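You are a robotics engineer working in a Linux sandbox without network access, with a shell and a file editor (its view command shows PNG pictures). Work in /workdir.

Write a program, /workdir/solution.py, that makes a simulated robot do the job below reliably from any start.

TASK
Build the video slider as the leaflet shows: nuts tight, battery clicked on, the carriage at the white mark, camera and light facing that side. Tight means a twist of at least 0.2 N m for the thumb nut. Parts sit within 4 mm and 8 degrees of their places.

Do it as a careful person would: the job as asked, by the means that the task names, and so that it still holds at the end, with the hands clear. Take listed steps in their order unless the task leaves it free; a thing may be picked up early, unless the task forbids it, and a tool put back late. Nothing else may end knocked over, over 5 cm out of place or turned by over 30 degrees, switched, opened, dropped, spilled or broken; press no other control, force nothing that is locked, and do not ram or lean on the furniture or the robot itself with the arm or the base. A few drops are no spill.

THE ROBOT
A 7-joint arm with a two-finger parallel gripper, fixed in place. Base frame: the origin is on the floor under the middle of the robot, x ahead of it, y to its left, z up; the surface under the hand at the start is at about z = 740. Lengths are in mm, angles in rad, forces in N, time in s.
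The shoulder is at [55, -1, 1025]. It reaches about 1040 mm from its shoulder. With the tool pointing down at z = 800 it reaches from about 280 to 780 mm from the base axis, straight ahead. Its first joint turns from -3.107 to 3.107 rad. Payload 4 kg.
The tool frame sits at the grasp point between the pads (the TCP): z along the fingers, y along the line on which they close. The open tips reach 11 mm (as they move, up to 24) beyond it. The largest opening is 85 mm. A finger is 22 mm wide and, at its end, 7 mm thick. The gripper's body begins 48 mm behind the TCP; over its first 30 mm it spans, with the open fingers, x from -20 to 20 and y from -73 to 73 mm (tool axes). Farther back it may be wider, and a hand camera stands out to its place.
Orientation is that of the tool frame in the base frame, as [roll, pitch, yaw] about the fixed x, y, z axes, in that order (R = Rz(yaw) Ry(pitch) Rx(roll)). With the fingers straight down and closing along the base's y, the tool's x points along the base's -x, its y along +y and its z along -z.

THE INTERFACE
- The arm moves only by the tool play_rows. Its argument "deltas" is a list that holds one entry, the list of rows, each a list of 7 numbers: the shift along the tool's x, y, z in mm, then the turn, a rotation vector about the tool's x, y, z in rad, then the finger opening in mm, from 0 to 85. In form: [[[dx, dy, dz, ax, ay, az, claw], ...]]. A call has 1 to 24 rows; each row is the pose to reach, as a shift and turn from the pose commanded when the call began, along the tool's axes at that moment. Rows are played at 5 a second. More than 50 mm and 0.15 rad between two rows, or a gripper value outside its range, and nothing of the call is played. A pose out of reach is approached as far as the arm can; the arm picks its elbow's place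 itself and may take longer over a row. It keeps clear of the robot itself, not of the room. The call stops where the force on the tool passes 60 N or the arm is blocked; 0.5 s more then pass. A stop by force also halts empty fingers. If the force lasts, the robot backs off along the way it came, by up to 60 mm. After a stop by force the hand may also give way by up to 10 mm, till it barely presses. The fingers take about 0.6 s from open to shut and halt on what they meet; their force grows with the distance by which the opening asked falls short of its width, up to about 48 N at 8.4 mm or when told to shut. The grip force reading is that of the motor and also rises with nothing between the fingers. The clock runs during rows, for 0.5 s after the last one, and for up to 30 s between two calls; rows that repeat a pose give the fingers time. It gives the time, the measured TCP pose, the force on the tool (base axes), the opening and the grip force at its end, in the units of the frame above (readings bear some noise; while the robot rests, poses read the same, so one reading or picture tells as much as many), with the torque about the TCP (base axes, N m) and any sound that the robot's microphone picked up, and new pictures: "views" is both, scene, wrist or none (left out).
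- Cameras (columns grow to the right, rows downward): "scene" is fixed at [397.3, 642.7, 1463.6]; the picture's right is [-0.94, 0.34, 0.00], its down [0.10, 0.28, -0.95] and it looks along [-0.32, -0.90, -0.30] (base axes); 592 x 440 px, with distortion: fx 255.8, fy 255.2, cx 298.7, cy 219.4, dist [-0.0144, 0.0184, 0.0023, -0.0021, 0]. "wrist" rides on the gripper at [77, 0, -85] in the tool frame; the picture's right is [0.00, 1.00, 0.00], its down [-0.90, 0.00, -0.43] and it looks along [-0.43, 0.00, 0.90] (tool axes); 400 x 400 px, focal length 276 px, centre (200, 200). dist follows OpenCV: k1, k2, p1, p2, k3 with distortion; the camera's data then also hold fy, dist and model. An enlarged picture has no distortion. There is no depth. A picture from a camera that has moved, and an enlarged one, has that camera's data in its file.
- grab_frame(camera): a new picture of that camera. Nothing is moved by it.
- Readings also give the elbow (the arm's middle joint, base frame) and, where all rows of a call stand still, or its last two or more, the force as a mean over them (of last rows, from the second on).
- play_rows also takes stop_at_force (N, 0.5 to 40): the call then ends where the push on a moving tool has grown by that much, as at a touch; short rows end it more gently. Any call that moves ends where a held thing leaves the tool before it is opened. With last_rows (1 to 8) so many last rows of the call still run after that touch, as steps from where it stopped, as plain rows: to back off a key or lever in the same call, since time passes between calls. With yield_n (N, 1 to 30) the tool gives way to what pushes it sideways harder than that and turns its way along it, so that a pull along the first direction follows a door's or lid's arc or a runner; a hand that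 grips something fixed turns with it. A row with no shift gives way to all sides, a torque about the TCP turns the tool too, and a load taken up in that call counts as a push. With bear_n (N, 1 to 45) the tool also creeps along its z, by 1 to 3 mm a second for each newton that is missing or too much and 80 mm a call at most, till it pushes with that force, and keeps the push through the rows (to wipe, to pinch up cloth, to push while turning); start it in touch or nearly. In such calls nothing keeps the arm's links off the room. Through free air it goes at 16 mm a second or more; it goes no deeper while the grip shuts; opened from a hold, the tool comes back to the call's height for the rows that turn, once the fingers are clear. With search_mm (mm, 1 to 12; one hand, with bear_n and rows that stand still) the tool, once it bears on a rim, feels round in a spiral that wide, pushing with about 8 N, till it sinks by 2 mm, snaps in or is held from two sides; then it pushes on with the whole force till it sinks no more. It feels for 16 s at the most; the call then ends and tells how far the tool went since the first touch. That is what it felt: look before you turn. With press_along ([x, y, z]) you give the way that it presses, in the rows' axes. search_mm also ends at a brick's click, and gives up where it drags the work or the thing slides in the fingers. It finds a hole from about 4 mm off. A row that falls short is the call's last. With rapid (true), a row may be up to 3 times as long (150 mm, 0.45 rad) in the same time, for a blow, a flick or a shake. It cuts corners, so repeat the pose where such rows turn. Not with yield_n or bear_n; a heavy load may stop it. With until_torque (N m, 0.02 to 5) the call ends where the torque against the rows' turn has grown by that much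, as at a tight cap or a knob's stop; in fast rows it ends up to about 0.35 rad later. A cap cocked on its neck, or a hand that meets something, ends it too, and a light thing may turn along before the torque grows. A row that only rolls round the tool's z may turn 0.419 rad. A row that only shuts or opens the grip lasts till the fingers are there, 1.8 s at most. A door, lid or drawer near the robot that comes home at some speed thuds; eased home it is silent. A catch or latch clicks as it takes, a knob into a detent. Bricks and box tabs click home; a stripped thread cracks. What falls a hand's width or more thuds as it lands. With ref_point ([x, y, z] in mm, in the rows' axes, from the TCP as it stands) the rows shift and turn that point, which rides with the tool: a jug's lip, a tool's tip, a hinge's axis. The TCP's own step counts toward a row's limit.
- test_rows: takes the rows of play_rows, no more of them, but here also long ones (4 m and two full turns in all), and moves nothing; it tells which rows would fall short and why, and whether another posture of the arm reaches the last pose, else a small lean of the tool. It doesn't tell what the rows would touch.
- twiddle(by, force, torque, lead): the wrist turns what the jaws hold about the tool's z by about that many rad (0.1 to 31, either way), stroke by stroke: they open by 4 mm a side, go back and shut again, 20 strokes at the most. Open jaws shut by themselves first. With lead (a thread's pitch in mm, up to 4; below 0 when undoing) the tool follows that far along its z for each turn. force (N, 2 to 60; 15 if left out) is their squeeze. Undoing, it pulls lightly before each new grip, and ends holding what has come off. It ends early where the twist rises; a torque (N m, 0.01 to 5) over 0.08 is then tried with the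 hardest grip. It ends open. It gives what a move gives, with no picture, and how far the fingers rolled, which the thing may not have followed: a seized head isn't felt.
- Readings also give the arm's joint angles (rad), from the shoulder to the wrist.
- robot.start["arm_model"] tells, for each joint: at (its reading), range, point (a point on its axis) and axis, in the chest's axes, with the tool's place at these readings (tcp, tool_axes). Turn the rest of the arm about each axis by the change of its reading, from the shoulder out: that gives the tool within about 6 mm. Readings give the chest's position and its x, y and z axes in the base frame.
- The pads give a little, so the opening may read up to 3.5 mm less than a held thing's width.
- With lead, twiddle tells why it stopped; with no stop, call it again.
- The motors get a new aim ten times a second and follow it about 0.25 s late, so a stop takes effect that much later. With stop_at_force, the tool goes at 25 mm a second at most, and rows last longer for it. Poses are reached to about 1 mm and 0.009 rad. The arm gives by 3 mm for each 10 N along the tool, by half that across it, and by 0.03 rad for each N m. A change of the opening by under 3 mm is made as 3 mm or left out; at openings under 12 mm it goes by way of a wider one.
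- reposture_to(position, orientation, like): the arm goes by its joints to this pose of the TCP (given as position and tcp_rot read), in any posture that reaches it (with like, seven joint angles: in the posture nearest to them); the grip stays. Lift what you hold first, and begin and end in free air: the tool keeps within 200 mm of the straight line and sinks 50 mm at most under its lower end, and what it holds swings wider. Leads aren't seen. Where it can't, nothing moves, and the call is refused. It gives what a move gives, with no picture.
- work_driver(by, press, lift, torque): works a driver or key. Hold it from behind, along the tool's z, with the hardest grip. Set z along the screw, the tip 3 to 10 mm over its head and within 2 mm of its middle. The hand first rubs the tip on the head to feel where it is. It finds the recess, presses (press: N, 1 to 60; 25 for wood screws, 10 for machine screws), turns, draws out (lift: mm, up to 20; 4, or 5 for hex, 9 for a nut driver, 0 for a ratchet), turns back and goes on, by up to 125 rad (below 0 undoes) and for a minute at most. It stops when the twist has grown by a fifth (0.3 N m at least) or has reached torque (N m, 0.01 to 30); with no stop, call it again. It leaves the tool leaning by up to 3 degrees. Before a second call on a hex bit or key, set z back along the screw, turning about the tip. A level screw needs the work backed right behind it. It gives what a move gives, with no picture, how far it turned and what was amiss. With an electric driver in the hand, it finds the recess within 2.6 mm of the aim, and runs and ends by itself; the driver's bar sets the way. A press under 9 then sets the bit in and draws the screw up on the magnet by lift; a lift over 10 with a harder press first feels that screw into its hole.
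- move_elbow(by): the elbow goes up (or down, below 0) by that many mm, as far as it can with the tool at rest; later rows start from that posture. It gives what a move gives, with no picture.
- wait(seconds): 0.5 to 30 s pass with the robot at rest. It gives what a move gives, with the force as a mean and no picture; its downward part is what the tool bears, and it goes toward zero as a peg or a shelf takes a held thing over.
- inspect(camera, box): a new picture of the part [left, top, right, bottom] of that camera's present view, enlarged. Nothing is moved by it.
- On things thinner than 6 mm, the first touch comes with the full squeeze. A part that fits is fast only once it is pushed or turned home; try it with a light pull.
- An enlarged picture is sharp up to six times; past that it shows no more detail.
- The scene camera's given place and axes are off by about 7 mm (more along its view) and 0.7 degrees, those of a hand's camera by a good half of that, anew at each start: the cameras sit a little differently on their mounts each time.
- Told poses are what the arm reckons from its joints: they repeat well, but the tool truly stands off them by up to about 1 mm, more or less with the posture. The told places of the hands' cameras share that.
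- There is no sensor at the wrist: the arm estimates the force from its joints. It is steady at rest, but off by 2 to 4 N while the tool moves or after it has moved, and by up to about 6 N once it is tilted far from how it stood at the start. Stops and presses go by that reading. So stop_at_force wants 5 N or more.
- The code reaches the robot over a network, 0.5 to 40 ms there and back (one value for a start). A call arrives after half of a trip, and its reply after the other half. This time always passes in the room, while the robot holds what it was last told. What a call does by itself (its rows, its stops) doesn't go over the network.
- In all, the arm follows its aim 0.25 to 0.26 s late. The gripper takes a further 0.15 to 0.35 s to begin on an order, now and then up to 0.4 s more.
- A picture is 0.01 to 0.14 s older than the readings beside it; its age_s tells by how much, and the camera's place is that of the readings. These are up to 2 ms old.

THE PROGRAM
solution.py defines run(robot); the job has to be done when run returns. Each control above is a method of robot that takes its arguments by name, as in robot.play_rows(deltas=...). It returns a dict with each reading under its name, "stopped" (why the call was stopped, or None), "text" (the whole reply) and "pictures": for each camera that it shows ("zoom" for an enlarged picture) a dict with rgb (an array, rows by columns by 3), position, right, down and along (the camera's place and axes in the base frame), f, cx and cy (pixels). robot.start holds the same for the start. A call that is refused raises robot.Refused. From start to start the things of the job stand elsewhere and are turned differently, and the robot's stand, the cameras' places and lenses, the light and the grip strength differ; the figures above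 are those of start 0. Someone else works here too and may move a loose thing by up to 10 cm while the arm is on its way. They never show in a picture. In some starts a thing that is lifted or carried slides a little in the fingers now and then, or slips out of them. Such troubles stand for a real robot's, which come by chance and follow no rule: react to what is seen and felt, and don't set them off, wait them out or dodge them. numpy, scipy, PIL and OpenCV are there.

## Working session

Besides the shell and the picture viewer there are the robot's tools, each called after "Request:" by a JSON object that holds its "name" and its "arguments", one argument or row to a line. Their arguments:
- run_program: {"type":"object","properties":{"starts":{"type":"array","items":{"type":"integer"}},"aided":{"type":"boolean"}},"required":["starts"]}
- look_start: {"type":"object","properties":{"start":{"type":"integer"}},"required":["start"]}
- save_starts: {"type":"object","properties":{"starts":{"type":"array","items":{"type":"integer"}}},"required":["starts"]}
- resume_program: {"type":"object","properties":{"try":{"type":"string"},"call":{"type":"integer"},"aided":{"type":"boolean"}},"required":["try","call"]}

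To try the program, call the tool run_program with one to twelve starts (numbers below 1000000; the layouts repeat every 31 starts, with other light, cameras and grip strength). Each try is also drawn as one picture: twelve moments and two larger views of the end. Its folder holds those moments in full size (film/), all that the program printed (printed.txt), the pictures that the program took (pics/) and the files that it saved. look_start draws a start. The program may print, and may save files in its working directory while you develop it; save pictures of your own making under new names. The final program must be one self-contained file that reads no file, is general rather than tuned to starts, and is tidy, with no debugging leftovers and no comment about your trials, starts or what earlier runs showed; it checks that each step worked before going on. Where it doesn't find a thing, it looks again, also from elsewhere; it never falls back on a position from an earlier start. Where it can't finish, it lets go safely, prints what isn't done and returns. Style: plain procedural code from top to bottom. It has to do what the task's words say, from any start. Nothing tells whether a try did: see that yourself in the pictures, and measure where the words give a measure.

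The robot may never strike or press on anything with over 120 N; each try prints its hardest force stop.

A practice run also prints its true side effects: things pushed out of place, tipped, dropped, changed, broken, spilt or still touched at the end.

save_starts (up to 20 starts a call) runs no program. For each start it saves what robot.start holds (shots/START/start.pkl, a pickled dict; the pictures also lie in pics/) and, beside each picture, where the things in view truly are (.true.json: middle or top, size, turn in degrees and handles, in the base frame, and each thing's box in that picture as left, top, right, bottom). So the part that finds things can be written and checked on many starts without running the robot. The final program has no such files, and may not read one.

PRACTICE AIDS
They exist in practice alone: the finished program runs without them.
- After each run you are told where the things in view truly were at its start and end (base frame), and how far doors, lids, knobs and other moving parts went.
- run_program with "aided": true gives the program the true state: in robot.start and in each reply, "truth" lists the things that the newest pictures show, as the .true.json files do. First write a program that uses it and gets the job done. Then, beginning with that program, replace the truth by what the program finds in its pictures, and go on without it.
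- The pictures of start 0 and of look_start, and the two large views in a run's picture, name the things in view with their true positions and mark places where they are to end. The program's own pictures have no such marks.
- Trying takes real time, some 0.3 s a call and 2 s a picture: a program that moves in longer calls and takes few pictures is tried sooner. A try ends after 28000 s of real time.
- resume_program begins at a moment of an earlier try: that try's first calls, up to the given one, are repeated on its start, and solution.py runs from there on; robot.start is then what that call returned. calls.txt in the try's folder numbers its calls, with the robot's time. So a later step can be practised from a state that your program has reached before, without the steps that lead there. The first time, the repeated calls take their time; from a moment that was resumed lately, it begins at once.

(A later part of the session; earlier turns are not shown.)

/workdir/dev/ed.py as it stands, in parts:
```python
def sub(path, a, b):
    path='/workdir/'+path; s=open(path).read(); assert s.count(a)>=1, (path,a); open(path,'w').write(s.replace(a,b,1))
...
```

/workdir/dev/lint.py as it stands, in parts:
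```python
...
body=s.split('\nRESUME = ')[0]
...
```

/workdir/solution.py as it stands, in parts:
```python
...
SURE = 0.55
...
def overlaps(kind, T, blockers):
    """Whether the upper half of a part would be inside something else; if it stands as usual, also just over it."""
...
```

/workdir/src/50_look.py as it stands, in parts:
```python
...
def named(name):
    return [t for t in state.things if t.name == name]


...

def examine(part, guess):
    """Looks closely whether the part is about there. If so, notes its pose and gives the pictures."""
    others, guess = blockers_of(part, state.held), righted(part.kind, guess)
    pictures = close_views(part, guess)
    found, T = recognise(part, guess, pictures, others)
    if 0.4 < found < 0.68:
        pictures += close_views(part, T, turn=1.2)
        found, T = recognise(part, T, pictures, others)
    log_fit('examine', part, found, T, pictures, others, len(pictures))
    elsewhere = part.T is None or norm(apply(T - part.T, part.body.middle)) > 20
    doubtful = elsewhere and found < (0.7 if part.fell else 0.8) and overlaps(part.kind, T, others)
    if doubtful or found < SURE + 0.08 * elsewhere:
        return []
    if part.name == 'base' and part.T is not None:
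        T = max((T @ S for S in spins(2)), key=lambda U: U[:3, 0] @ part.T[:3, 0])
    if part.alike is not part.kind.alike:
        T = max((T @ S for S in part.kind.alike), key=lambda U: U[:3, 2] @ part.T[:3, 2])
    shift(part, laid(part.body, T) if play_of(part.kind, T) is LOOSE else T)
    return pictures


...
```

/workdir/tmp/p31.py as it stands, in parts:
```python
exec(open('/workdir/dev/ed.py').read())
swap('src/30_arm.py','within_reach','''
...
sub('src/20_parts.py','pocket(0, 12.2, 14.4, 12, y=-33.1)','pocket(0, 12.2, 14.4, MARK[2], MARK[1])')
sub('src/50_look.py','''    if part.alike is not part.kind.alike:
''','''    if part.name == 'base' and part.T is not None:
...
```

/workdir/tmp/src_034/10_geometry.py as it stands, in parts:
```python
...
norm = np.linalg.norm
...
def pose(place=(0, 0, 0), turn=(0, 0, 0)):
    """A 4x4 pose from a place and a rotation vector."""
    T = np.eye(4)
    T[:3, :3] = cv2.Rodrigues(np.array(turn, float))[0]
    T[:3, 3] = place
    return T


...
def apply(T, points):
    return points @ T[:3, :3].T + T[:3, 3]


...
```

```bash
cd /workdir && cat > tmp/p32.py <<'EOF'
exec(open('/workdir/dev/ed.py').read())
sub('src/50_look.py', '''def examine(part, guess):''', '''def is_twin(part, T):
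    """Whether another part of the same sort is known to be at that pose."""
    others = [t for t in named(part.name) if t is not part and t.T is not None]
    return any(norm(apply(T - t.T, part.body.middle)) < 8 for t in others)


def examine(part, guess):''')
sub('src/50_look.py', '''    doubtful = elsewhere and found < (0.7 if part.fell else 0.8) and overlaps(part.kind, T, others)
    if doubtful or found < SURE + 0.08 * elsewhere:
''', '''    doubtful = is_twin(part, T) or found < (0.7 if part.fell else 0.8) and overlaps(part.kind, T, others)
    if elsewhere and doubtful or found < SURE + 0.08 * elsewhere:
''')
EOF
python3 tmp/p32.py && python3 dev/build.py final && python3 dev/lint.py; grep -n "log\b\|log_\|log(" solution.py | head; grep -n "open(\|pickle\|import " solution.py; cat src/10_geometry.py src/40_vision.py
```

```text
2108 lines
8:from functools import lru_cache
9:from operator import itemgetter
10:from types import SimpleNamespace
12:import cv2
13:import numpy as np
14:from scipy.spatial import KDTree
15:from scipy.spatial.transform import Rotation

# ---------------------------------------------------------------- poses

X, Y, Z = np.eye(3)
inv = np.linalg.inv
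norm = np.linalg.norm
first = itemgetter(0)


def unit(v):
    return v / np.maximum(norm(v, axis=-1, keepdims=True), 1e-9)


def wrap(angle):
    return (angle + np.pi) % (2 * np.pi) - np.pi


def pose(place=(0, 0, 0), turn=(0, 0, 0)):
    """A 4x4 pose from a place and a rotation vector."""
    T = np.eye(4)
    T[:3, :3] = cv2.Rodrigues(np.array(turn, float))[0]
    T[:3, 3] = place
    return T


def turn_of(T):
    return Rotation.from_matrix(T[:3, :3]).as_rotvec()


def yaw_of(T):
    return np.arctan2(T[1, 0], T[0, 0])


def moved(T, shift=(0, 0, 0), turn=(0, 0, 0)):
    """T shifted, and turned about its own origin, both in base axes."""
    return pose(T[:3, 3] + shift, turn) @ pose(-T[:3, 3]) @ T


def apply(T, points):
    return points @ T[:3, :3].T + T[:3, 3]


def swing(a, b):
    """The shortest turn that takes direction a to direction b."""
    axis = np.cross(a, b)
    return unit(axis) * np.arctan2(norm(axis), a @ b)


def bearing(angle):
    return np.array([np.cos(angle), np.sin(angle), 0.0])


# ---------------------------------------------------------------- shapes
# A shape is convex. It has planes (normal, offset) that bound it, skin points
# (place, normal) and edge points (place, the two normals that meet there,
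# rounding radius, weight of the edge where it is not on the silhouette).

def spaced(low, high, step):
    count = max(1, int((high - low) / step + 0.63))
    return low + (high - low) * (np.arange(count) + 0.5) / count


def box(xs, ys, zs, colour='grey', rounding=0.3, step=2.0):
    """Each extent is a pair of bounds, or a width that is centred on zero."""
    span = np.array([s if np.ndim(s) else (-s / 2, s / 2) for s in (xs, ys, zs)], float)
    span.sort(axis=1)
    axes = np.eye(3)
    planes, edges, skin = [], [], []
    for i, j, k in ((0, 1, 2), (1, 2, 0), (2, 0, 1)):
        for side in (0, 1):
            n = axes[i] * (2 * side - 1)
            face = axes[i] * span[i, side]
            planes.append([*n, n @ face])
            skin += [[*(face + axes[j] * a + axes[k] * b), *n]
                     for a in spaced(*span[j], 2.5 * step) for b in spaced(*span[k], 2.5 * step)]
            for other in (0, 1):
                m = axes[j] * (2 * other - 1)
                corner = face + axes[j] * span[j, other] - rounding * (n + m)
                edges += [[*(corner + axes[k] * a), *n, *m, rounding, 1 / (1 + 8 * rounding ** 2)]
                          for a in spaced(span[k, 0] + rounding, span[k, 1] - rounding, step)]
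    return SimpleNamespace(planes=np.array(planes), edges=np.array(edges), skin=np.array(skin), colour=colour)


def drum(diameter, low, high, colour='grey', axis=2, middle=(0, 0, 0), step=2.0):
    w, u, v = np.roll(np.eye(3), -axis, axis=0)
    middle, r = np.array(middle, float), diameter / 2

    def out(a):
        return np.cos(a) * u + np.sin(a) * v

    planes = [[*w, high + middle @ w], [*-w, -low - middle @ w]]
    planes += [[*out(a), 0.98 * r + middle @ out(a)] for a in spaced(0, TURN, TURN / 16)]
    edges = [[*(middle + h * w), *out(a), *out(a + TURN / 8), r, 0]
             for a in spaced(0, TURN, TURN / 8) for h in spaced(low, high, step)]
    skin = [[*(middle + r * out(a) + h * w), *out(a)] for a in spaced(0, TURN, 5 / r) for h in spaced(low, high, 5)]
    for h, n in ((low, -w), (high, w)):
        edges += [[*(middle + r * out(a) + h * w), *n, *out(a), 0, 1] for a in spaced(0, TURN, min(2 / r, 0.3))]
        skin += [[*(middle + s * out(a) + h * w), *n] for s in spaced(0, r, 5) for a in spaced(0, TURN, 5 / s)]
    return SimpleNamespace(planes=np.array(planes), edges=np.array(edges), skin=np.array(skin), colour=colour)


def dome(diameter, height, colour):
    """The upper half of a ball whose middle is at that height."""
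    def out(a, b):
        return np.cos(b) * bearing(a) + np.sin(b) * Z

    middle, r = height * Z, diameter / 2
    normals = [out(a, b) for a in spaced(0, TURN, 0.6) for b in (0.2, 0.7, 1.2)]
    planes = [[*-Z, -height]] + [[*n, 0.92 * r + n @ middle] for n in normals]
    edges = [[*middle, *out(a, 0), *Z, r, 0] for a in spaced(0, TURN, 2 / r)]
    skin = [[*(middle + r * n), *n] for n in normals]
    return SimpleNamespace(planes=np.array(planes), edges=np.array(edges), skin=np.array(skin), colour=colour)


def rim(shape, normal=Z):
    """Only the outline of one face of a shape: the mouth of a hole, or a print."""
    one, other = (shape.edges[:, i:i + 3] @ normal > 0.99 for i in (3, 6))
    return SimpleNamespace(planes=None, edges=shape.edges[one | other], skin=shape.skin[:0], colour=None)


def unseen(shape):
    """A box that only takes up room."""
    return SimpleNamespace(planes=shape.planes, edges=shape.edges[:0], skin=shape.skin[:0], colour=None)


def corners_of(planes):
    """The corners of a box."""
    return np.array(np.meshgrid(*planes[:, 3].reshape(3, 2) * (-1, 1))).reshape(3, -1).T


def distance(solids, points):
    """How far the points lie outside all the solids; below zero inside."""
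    return np.min([(points @ s[:, :3].T - s[:, 3]).max(axis=-1) for s in solids], axis=0)


def model(*shapes):
    """Shapes joined to one body, without the edges that lie flush or inside."""
    solids = [s.planes for s in shapes if s.planes is not None]
    edges = []
    for shape in shapes:
        e = shape.edges
        others = [s for s in solids if s is not shape.planes]
        if shape.planes is not None and others:
            n, m = e[:, 3:6], e[:, 6:9]
            corner = e[:, :3] + e[:, 9:10] * np.where(e[:, 10:] > 0, n + m, unit(n + m))
            beyond, left, right = (distance(others, corner + 0.3 * (a * n + b * m)) < 0
                                   for a, b in ((1, 1), (1, -1), (-1, 1)))
            e = e[beyond.astype(int) == left.astype(int) + right]
        edges.append(e)
    edges = np.vstack(edges)
    skin = np.vstack([s.skin for s in shapes])
    colours = np.array([COLOURS.index(s.colour) for s in shapes for _ in s.skin])
    bare = distance(solids, skin[:, :3] + 0.5 * skin[:, 3:]) > 0
    cloud = np.vstack([skin[bare, :3], edges[:, :3] + edges[:, 9:10] * unit(edges[:, 3:6] + edges[:, 6:9])])
    middle = (cloud.min(axis=0) + cloud.max(axis=0)) / 2
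    bulk = np.vstack([cloud] + [corners_of(s.planes) for s in shapes if not len(s.edges)])
    low, high = bulk.min(axis=0), bulk.max(axis=0)
    return SimpleNamespace(solids=solids, edges=edges, skin=skin[bare], colours=colours[bare], cloud=cloud, low=low,
                           high=high, middle=middle, radius=norm(bulk - middle, axis=1).max(), templates={})


def hidden(solids, points, eye):
    """Which points have one of the solids between them and the eye."""
    rays = eye - points
    result = np.zeros(len(points), bool)
    for s in solids:
        speed = rays @ s[:, :3].T + 1e-12
        at = (s[:, 3] - 0.05 - points @ s[:, :3].T) / speed
        enter = np.where(speed < 0, at, 0).max(axis=1, initial=0)
        result |= enter < np.where(speed > 0, at, 1).min(axis=1, initial=1)
    return result


def contour(body, eye):
    """The edge points of a body that the eye sees, the directions across them, and their weights."""
    e = body.edges
    sight = eye - e[:, :3]
    a = (sight * e[:, 3:6]).sum(axis=1) - e[:, 9]
    b = (sight * e[:, 6:9]).sum(axis=1) - e[:, 9]
    facing = (a * b < 0) | ((a > 0) & (b > 0) & (e[:, 10] > 0))
    e, a, b = e[facing], a[facing, None], b[facing, None]
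    n, m, rounding, outline = e[:, 3:6], e[:, 6:9], e[:, 9:10], a * b < 0
    normal = unit(np.where(outline, abs(b) * n + abs(a) * m, n + m))
    points = e[:, :3] + rounding * normal
    sideways = np.cross(unit(np.cross(n, m)), unit(points - eye))
    across = np.where(outline, normal, unit(sideways))
    weight = np.where(outline[:, 0], 1.0, e[:, 10]) * norm(sideways, axis=1)
    seen = ~hidden(body.solids, points + 0.6 * rounding * (e[:, 10:] > 0) * unit(n + m), eye)
    return points[seen], across[seen], weight[seen]


# ---------------------------------------------------------------- pictures

NOMINAL_MOUNT = pose((76.87, 0, -84.43), (-0.3489, -0.3489, 1.5425))
SLACK = 0.5  # how far the camera may be from its told place, anew in each picture


def frame(tool, lens):
    """What the hand camera takes in with the tool at that pose: a picture without its pixels."""
    return SimpleNamespace(tool=tool, opening=state.opening, f=lens['f'], size=len(lens['rgb']), cache={},
                           centre=np.array([lens['cx'], lens['cy']]) - 0.5, load=None)


def develop(data):
    """A picture of the hand camera, with the tool's pose from both the reading and the camera's data."""
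    told = pose(data['position'], Rotation.from_matrix(
        np.column_stack([data['right'], data['down'], data['along']])).as_rotvec())
    read = state.tool @ NOMINAL_MOUNT
    state.camera_gaps.append([*(read[:3, 3] - told[:3, 3]), *turn_of(read @ inv(told))])
    gap = np.mean(state.camera_gaps, axis=0)
    tool = moved(told, gap[:3], gap[3:]) @ inv(NOMINAL_MOUNT)
    tool[:3, 3] = (tool[:3, 3] + state.tool[:3, 3]) / 2
    smooth = cv2.GaussianBlur(np.asarray(data['rgb'], np.float32), (0, 0), 0.8)
    grain = max(1.0, float(np.median(norm(smooth[::4, 1:] - smooth[::4, :-1], axis=2))))
    picture = frame(tool, data)
    picture.smooth, picture.grain, picture.place = smooth, grain, state.tool[:3, 3]
    log_picture(picture)
    return picture


def camera_of(picture):
    return picture.tool @ state.mount


def eye_of(picture):
    return camera_of(picture)[:3, 3]


def project(picture, points):
    local = apply(inv(camera_of(picture)), points)
    return local[..., :2] / np.maximum(local[..., 2:], 1) * picture.f + picture.centre


def pixel_size(picture, point):
    return norm(point - eye_of(picture)) / picture.f


def sample(image, pixels, smooth=cv2.INTER_NEAREST):
    if not pixels.size:
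        return np.zeros(pixels.shape[:-1] + image.shape[2:], image.dtype)
    grid = np.clip(pixels, -9, 9999).astype(np.float32).reshape(len(pixels), -1, 2)
    return cv2.remap(image, grid, None, smooth).reshape(pixels.shape[:-1] + image.shape[2:])


def open_view(picture):
    """One where the picture shows the room, zero at the border, on the fingers and on a load in them."""
    if 'open' not in picture.cache:
        mask = np.zeros((picture.size, picture.size), np.uint8)
        mask[3:-3, 3:-3] = 1
        fingers = hand(picture.opening).fingers
        for solid in fingers.solids:
            corners = corners_of(solid)
            corners += 0.6 * np.sign(corners - corners.mean(axis=0))
            outline = cv2.convexHull(project(picture, apply(picture.tool, corners)).astype(np.int32))
            cv2.fillConvexPoly(mask, outline, 0)
        if picture.load is not None:
            cv2.fillConvexPoly(mask, cv2.convexHull(project(picture, picture.load).astype(np.int32)), 0)
        picture.cache['open'] = mask
    return picture.cache['open']


def in_view(picture, points):
    return sample(open_view(picture), project(picture, points)) > 0


def note_cast(pictures):
    """Notes the colour cast of the hand camera, from views in which most things are grey."""
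    pixels = np.vstack([picture.smooth[::5, ::5].reshape(-1, 3) for picture in pictures])
    tints = np.vstack([state.cast, np.sqrt(3) * unit(pixels[(pixels.min(axis=1) > 50) & (pixels.max(axis=1) < 240)])])
    off = norm(tints - np.median(tints, axis=0), axis=1)
    state.cast = np.median(tints[off <= np.median(off)], axis=0).astype(np.float32)


def balanced(image):
    """An image without the cast. What is blown out stays white."""
    plain = image / state.cast
    return np.where(image > 240, np.minimum(plain.max(axis=2, keepdims=True), image / state.cast.min()), plain)


def colour_masks(picture):
    """For each pixel, one bit for each of the colours that it may have."""
    if 'colours' not in picture.cache:
        hue, saturation, value = cv2.split(cv2.cvtColor(balanced(picture.smooth), cv2.COLOR_RGB2HSV))
        bright = np.percentile(value[::4, ::4], 85)
        vivid = saturation * value > 12
        masks = [vivid & ((hue - low) % 360 < high - low) & (saturation > {'wood': 0.1, 'orange': 0.5}.get(name, 0.22))
                 for name, (low, high) in HUES.items()]
        plain = (saturation < 0.22) | ~vivid
        masks += [plain, plain & (value < 0.72 * bright), plain & (value > 0.6 * bright)]
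        glare = (picture.smooth[..., :2].min(axis=2) > 235) & (picture.smooth[..., 2] <= picture.smooth[..., 1])
        masks[COLOURS.index('gold')] |= glare
        picture.cache['colours'] = sum(mask.astype(np.uint16) << k for k, mask in enumerate(masks))
    return picture.cache['colours']


def edge_field(picture, blur):
    """Edge directions as doubled angles, of length 127 on a clear edge, spread by that many pixels."""
    level = int(round(2 * np.log2(max(blur, 0.5))))
    if level not in picture.cache:
        blur = 2 ** (level / 2)
        image = picture.smooth if blur < 2 else cv2.GaussianBlur(picture.smooth, (0, 0), blur / 2 - 0.3)
        gx, gy = (cv2.Scharr(image, cv2.CV_32F, *d, scale=max(blur / 2, 1) / 32) for d in ((1, 0), (0, 1)))
        xx, yy, xy = (gx * gx).sum(axis=2), (gy * gy).sum(axis=2), (gx * gy).sum(axis=2)
        mask = open_view(picture).astype(np.float32)
        gain = mask / (xx + yy + (3 + 1.5 * picture.grain) ** 2)
        field = cv2.GaussianBlur(np.dstack([(xx - yy) * gain, 2 * xy * gain]), (0, 0), blur)
        picture.cache[level] = np.round(127 * np.dstack([field, mask])).astype(np.int8)
    return picture.cache[level]


def edge_mask(picture):
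    if 'edges' not in picture.cache:
        picture.cache['edges'] = (norm(edge_field(picture, 1)[..., :2] / 127, axis=2) > 0.45).astype(np.uint8)
    return picture.cache['edges']


def doubled(picture, points, across):
    """The doubled angle, in the picture, of the direction across each edge."""
    along = np.cross(across, unit(points - eye_of(picture)))
    u, v = unit(project(picture, points + along) - project(picture, points)).T
    return np.stack([v * v - u * u, -2 * u * v], axis=-1)


# ---------------------------------------------------------------- fitting a model to pictures

def unblocked(picture, points, blockers):
    """Which points show in the picture, with the blockers (body, pose) standing in the room."""
    free, eye = in_view(picture, points), eye_of(picture)
    for body, T in blockers:
        middle = apply(T, body.middle) - eye
        near = np.flatnonzero(free & (norm(np.cross(unit(points - eye), middle), axis=1) < body.radius))
        if len(near):
            free[near] = ~hidden(body.solids, apply(inv(T), points[near]), apply(inv(T), eye))
    return free


def visible_edges(body, T, picture, blockers=()):
    points, across, weight = contour(body, apply(inv(T), eye_of(picture)))
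    points, across = apply(T, points), across @ T[:3, :3].T
    free = unblocked(picture, points, blockers)
    return points[free], across[free], weight[free], weight[free].sum() / max(weight.sum(), 1e-6)


def match_edges(picture, points, across, reach):
    """How far across each model edge the picture's nearest sharp edge lies, and how clear it is. Shadows are soft."""
    size = pixel_size(picture, points.mean(axis=0))
    step = max(size / 2, reach / 20)
    count, wide = int(reach / step) + 1, max(int(round(5 * size / step)), 4)
    offsets = np.arange(-count - wide, count + wide + 1) * step
    along = np.cross(across, unit(points - eye_of(picture)))
    profile = sum(sample(picture.smooth, project(picture, (points + side * along)[:, None] + across[:, None]
                                                 * offsets[:, None]), cv2.INTER_CUBIC) for side in (-0.6, 0, 0.6)) / 3
    change = (profile[:, 2:] - profile[:, :-2])[:, wide - 2:2 - wide]
    slope = norm(change, axis=2)
    inner = slope[:, 1:-1]
    ramp = ((profile[:, 2 * wide:] - profile[:, :-2 * wide]) * unit(change[:, 1:-1])).sum(axis=2) / wide
    tops = (inner >= slope[:, 2:]) * (inner > slope[:, :-2]) * np.clip(4 - 5 * ramp / (inner + 1e-6), 0, 1)
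    merit = tops * inner / (inner + 8 + 3 * picture.grain) * np.exp(-(offsets[wide:-wide] / reach) ** 2)
    rows, best = np.arange(len(points)), merit.argmax(axis=1)
    before, at, after = slope[rows, best], slope[rows, best + 1], slope[rows, best + 2]
    between = (before - after) / 2 / np.minimum(before - 2 * at + after, -1e-6)
    gap = offsets[best + wide] + step * np.clip(between, -1, 1)
    return gap, tops[rows, best] * at ** 2 / (at ** 2 + (2 + 2 * picture.grain) ** 2)


def edge_terms(body, T, picture, reach, blockers=()):
    """Edge points, the directions across them, their gaps to the picture's edges, and robust weights."""
    points, across, weight, _ = visible_edges(body, T, picture, blockers)
    if not len(points):
        return points, across, weight, weight
    size = pixel_size(picture, points.mean(axis=0))
    reach = max(reach, 2 * size)
    gap, clear = match_edges(picture, points, across, reach)
    trust = min(0.3, 14 / weight.sum()) / (0.12 ** 2 + (0.4 * size) ** 2)
    return points, across, gap, trust * weight * clear / (1 + (gap / (0.4 * reach)) ** 2) ** 2


def fit(body, T, pictures, play, blockers=(), reaches=(3, 2, 1.5, 1, 0.7, 0.7), about=None):
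    """The pose near T that fits the pictures best.

    play tells how far the pose may be off: three shifts and three turns in the frame `about`,
    which by default has the base's axes and lies in the middle of the body.
    """
    about = pose(apply(T, body.middle)) if about is None else about
    slack = SLACK if len(pictures) > 1 else 1e-3
    stiffness = np.diag(1 / np.square([*play, *[slack] * 3 * len(pictures)]))
    change, start = np.zeros(len(stiffness)), inv(about) @ T
    for reach in reaches:
        normal, pull = stiffness.copy(), -stiffness @ change
        for k, picture in enumerate(pictures):
            index = np.r_[:6, 6 + 3 * k:9 + 3 * k]
            seen = moved(T, about[:3, :3] @ change[index[6:]])
            points, across, gap, weight = edge_terms(body, seen, picture, reach, blockers)
            across = across @ about[:3, :3]
            slopes = np.hstack([across, np.cross(apply(inv(about), points) - change[:3], across), across])
            normal[np.ix_(index, index)] += slopes.T @ (slopes * weight[:, None])
            pull[index] += slopes.T @ (weight * gap)
        change += np.linalg.solve(normal, pull)
        T = about @ pose(change[:3], change[3:6]) @ start
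    return T


def fit_around(body, T, pictures, play, blockers, spread=2.2, about=None):
    """Fits from T and from poses round it, so that a neighbour's edge or a highlight does not catch the model."""
    starts = [T] + [moved(T, spread * bearing(a)) for a in spaced(0, TURN, TURN / 6)]
    if body.radius > LONG and play[5] > 0.01:
        starts += [T @ pose(side * spread * Y, end * spread / body.radius * Z) for side in SIDES for end in SIDES]
    fits = [fit(body, U, pictures, play, blockers, np.geomspace(spread, 0.5, 5), about) for U in starts]
    return max(fits, key=lambda U: support(body, U, pictures, blockers).edges - 0.015 * norm((U - T)[:3, 3]))


def as_seen(body, T, pictures, blockers):
    """The pose for each of several pictures, shifted within the slack where they are sharp enough to show it."""
    return [fit(body, T, [picture], (SLACK,) * 3 + (1e-4,) * 3, blockers, (1.3, 0.7))
            if len(pictures) > 1 and pixel_size(picture, T[:3, 3]) < 0.7 else T for picture in pictures]


def support(body, T, pictures, blockers=()):
    """The shares of a model's visible edges and colours that the pictures bear out, and how much of it shows.

    Edges that run across most of the others count more.
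    """
    edges, colours, shown = np.array([0, 1e-6]), np.array([0, 1e-6]), 0.0
    for picture, T in zip(pictures, as_seen(body, T, pictures, blockers)):
        points, across, weight, share = visible_edges(body, T, picture, blockers)
        if not len(points):
            continue
        near = max(0.4, max(1.1, 0.003 * picture.f) * pixel_size(picture, points.mean(axis=0)))
        gap, clear = match_edges(picture, points, across, 2 * near)
        found = unit(sample(edge_field(picture, 1), project(picture, points + across * gap[:, None]))[:, :2] / 127)
        ways = doubled(picture, points, across)
        aligned = (found * ways).sum(axis=1) > 0.75
        weight = weight / (1.2 + ways @ (weight @ ways) / (weight.sum() + 1e-6))
        edges += weight @ (aligned * (abs(gap) < near) * np.minimum(1.5 * clear, 1)), weight.sum()
        shown += share
        eye = apply(inv(T), eye_of(picture))
        facing = (unit(eye - body.skin[:, :3]) * body.skin[:, 3:]).sum(axis=1)
        index = np.flatnonzero(facing > 0.2)[::len(facing) // 500 + 1]
        spots = apply(T, body.skin[index, :3])
        area = facing[index] * unblocked(picture, spots, blockers) * ~hidden(body.solids, body.skin[index, :3], eye)
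        colours += area @ (sample(colour_masks(picture), project(picture, spots)) >> body.colours[index] & 1), area.sum()
    return SimpleNamespace(edges=edges[0] / edges[1], matched=edges[0], colours=colours[0] / colours[1], shown=shown)


def quality(body, T, pictures, blockers=()):
    """One number from 0 to 1 for how surely the body is there."""
    found = support(body, T, pictures, blockers)
    return found.edges * min(1, found.colours / 0.6) * min(1, found.shown / 0.15)


# ---------------------------------------------------------------- searching for a model

def template(body, eye):
    """A few evenly spread edge points of a body, as seen from about the direction of the eye."""
    key = tuple(np.round(unit(eye - body.middle) * 8).astype(int))
    if key not in body.templates:
        points, across, weight = contour(body, body.middle + unit(np.array(key, float)) * 400)
        chosen = np.searchsorted(np.cumsum(weight), spaced(0, 1, 1 / 64) * weight.sum()) if len(points) else []
        body.templates[key] = points[chosen], across[chosen]
    return body.templates[key]


def scan(body, poses, shifts, pictures, blur):
    """Tries each pose at each shift. Gives the best score at each shift and the number of its pose.

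    A match counts less where it holds for the edges of one direction only.
    """
    total = np.zeros((len(poses), len(shifts)), np.float32)
    count = np.full_like(total, 16)
    for picture in pictures:
        camera, centre = camera_of(picture), shifts.mean(axis=0)
        field = edge_field(picture, blur / pixel_size(picture, poses[0][:3, 3] + centre))
        lens = np.array([[picture.f, 0, picture.centre[0]], [0, picture.f, picture.centre[1]], [0, 0, 1]])
        lens = lens @ camera[:3, :3].T
        spread = (lens @ (shifts - centre).T).astype(np.float32)
        for k, T in enumerate(poses):
            points, across = template(body, (camera[:3, 3] - centre - T[:3, 3]) @ T[:3, :3])
            if not len(points):
                continue
            points = apply(T, points) + centre
            ways, weights = doubled(picture, points, across @ T[:3, :3].T), np.zeros((len(points), 3, 4), np.float32)
            weights[:, :2, 0], weights[:, 2, 1] = ways, 1
            weights[:, :2, 2:] = ways[:, :, None] * (ways - ways.mean(axis=0))[:, None]
            u, v, depth = spread[:, :, None] + (lens @ (points - camera[:3, 3]).T).astype(np.float32)[:, None]
            depth = np.maximum(depth, 20)
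            seen = cv2.remap(field, u / depth, v / depth, cv2.INTER_NEAREST).astype(np.float32)
            sums = seen.reshape(len(shifts), -1) @ weights.reshape(-1, 4) / 127
            total[k] += sums[:, 0] - 0.6 * np.hypot(sums[:, 2], sums[:, 3])
            count[k] += sums[:, 1]
    scores = total / count
    return scores.max(axis=0), scores.argmax(axis=0)


def peaks(body, poses, shifts, pictures, step, apart, count):
    """The best few results of a scan, as (score, pose)."""
    scores, which = scan(body, poses, shifts, pictures, step / 2)
    found = []
    while len(found) < count and scores.max() > -1:
        best = scores.argmax()
        found.append((scores[best], moved(poses[which[best]], shifts[best])))
        scores[norm(shifts - shifts[best], axis=1) < apart] = -1
    return found


def best_pictures(pictures, points, count):
    """The pictures that show most of the points, sharply and from different sides."""
    middle, chosen = points.mean(axis=0), []
    shares = np.array([in_view(p, points).mean() for p in pictures])
    merits = np.where(shares > 0.2, shares - [0.15 * pixel_size(p, middle) for p in pictures], -np.inf)
    sights = unit(np.array([eye_of(p) for p in pictures]) - middle)
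    while len(chosen) < count and merits.max() > -np.inf:
        best = merits.argmax()
        chosen.append(pictures[best])
        merits -= np.maximum(0.25 - norm(sights - sights[best], axis=1), 0)
        merits[best] = -np.inf
    return chosen


def promising(body, middles, pictures):
    """Which places for the body's middle have its main colour and some edges about them."""
    colour = np.bincount(body.colours).argmax()
    votes = np.zeros(len(middles))
    for picture in pictures:
        span = 2 * int(min(np.sort(body.high - body.low)[1] / 2 + 2, 60) / pixel_size(picture, middles.mean(axis=0))) + 1
        pixels = project(picture, middles)
        tinted = cv2.dilate((colour_masks(picture) >> colour & 1).astype(np.uint8), np.ones((span // 3 + 1,) * 2))
        edgy = cv2.dilate(edge_mask(picture), np.ones((span, span)))
        votes += sample(open_view(picture), pixels) * (sample(tinted & edgy, pixels) - 0.45)
    return votes > 0


def search(body, poses, places, step, pictures, keep, blockers=()):
    """The most likely few of the poses at the places, well apart from each other."""
    found, apart = [], min(max(4 * step, 0.7 * body.radius), 40)
    lift = np.mean([apply(T, body.middle) for T in poses], axis=0)
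    for other, U in blockers:
        places = places[distance(other.solids, apply(inv(U), places + lift)) > 0]
    if not len(places):
        return []
    blocks = np.floor((places[:, :2] - places[:, :2].min(axis=0)) / (40 * step)) @ (1, 1000)
    for block in np.unique(blocks):
        shifts = places[blocks == block]
        ring = np.array([bearing(a) * (body.radius / 2 + 15 * step) for a in spaced(0, TURN, 0.7)])
        region = np.vstack([shifts[::len(shifts) // 9 + 1], shifts.mean(axis=0) + ring])
        chosen = best_pictures(pictures, region + lift, 3)
        shifts = shifts[promising(body, shifts + lift, chosen)]
        if len(shifts):
            found += peaks(body, poses, shifts, chosen, step, apart, min(keep, 4))
    result = []
    for score, T in sorted(found, key=lambda entry: -entry[0]):
        if score > 0.08 and all(norm(apply(T, body.middle) - apply(U, body.middle)) > 0.7 * apart for U in result):
            result.append(T)
    return result[:keep]
```

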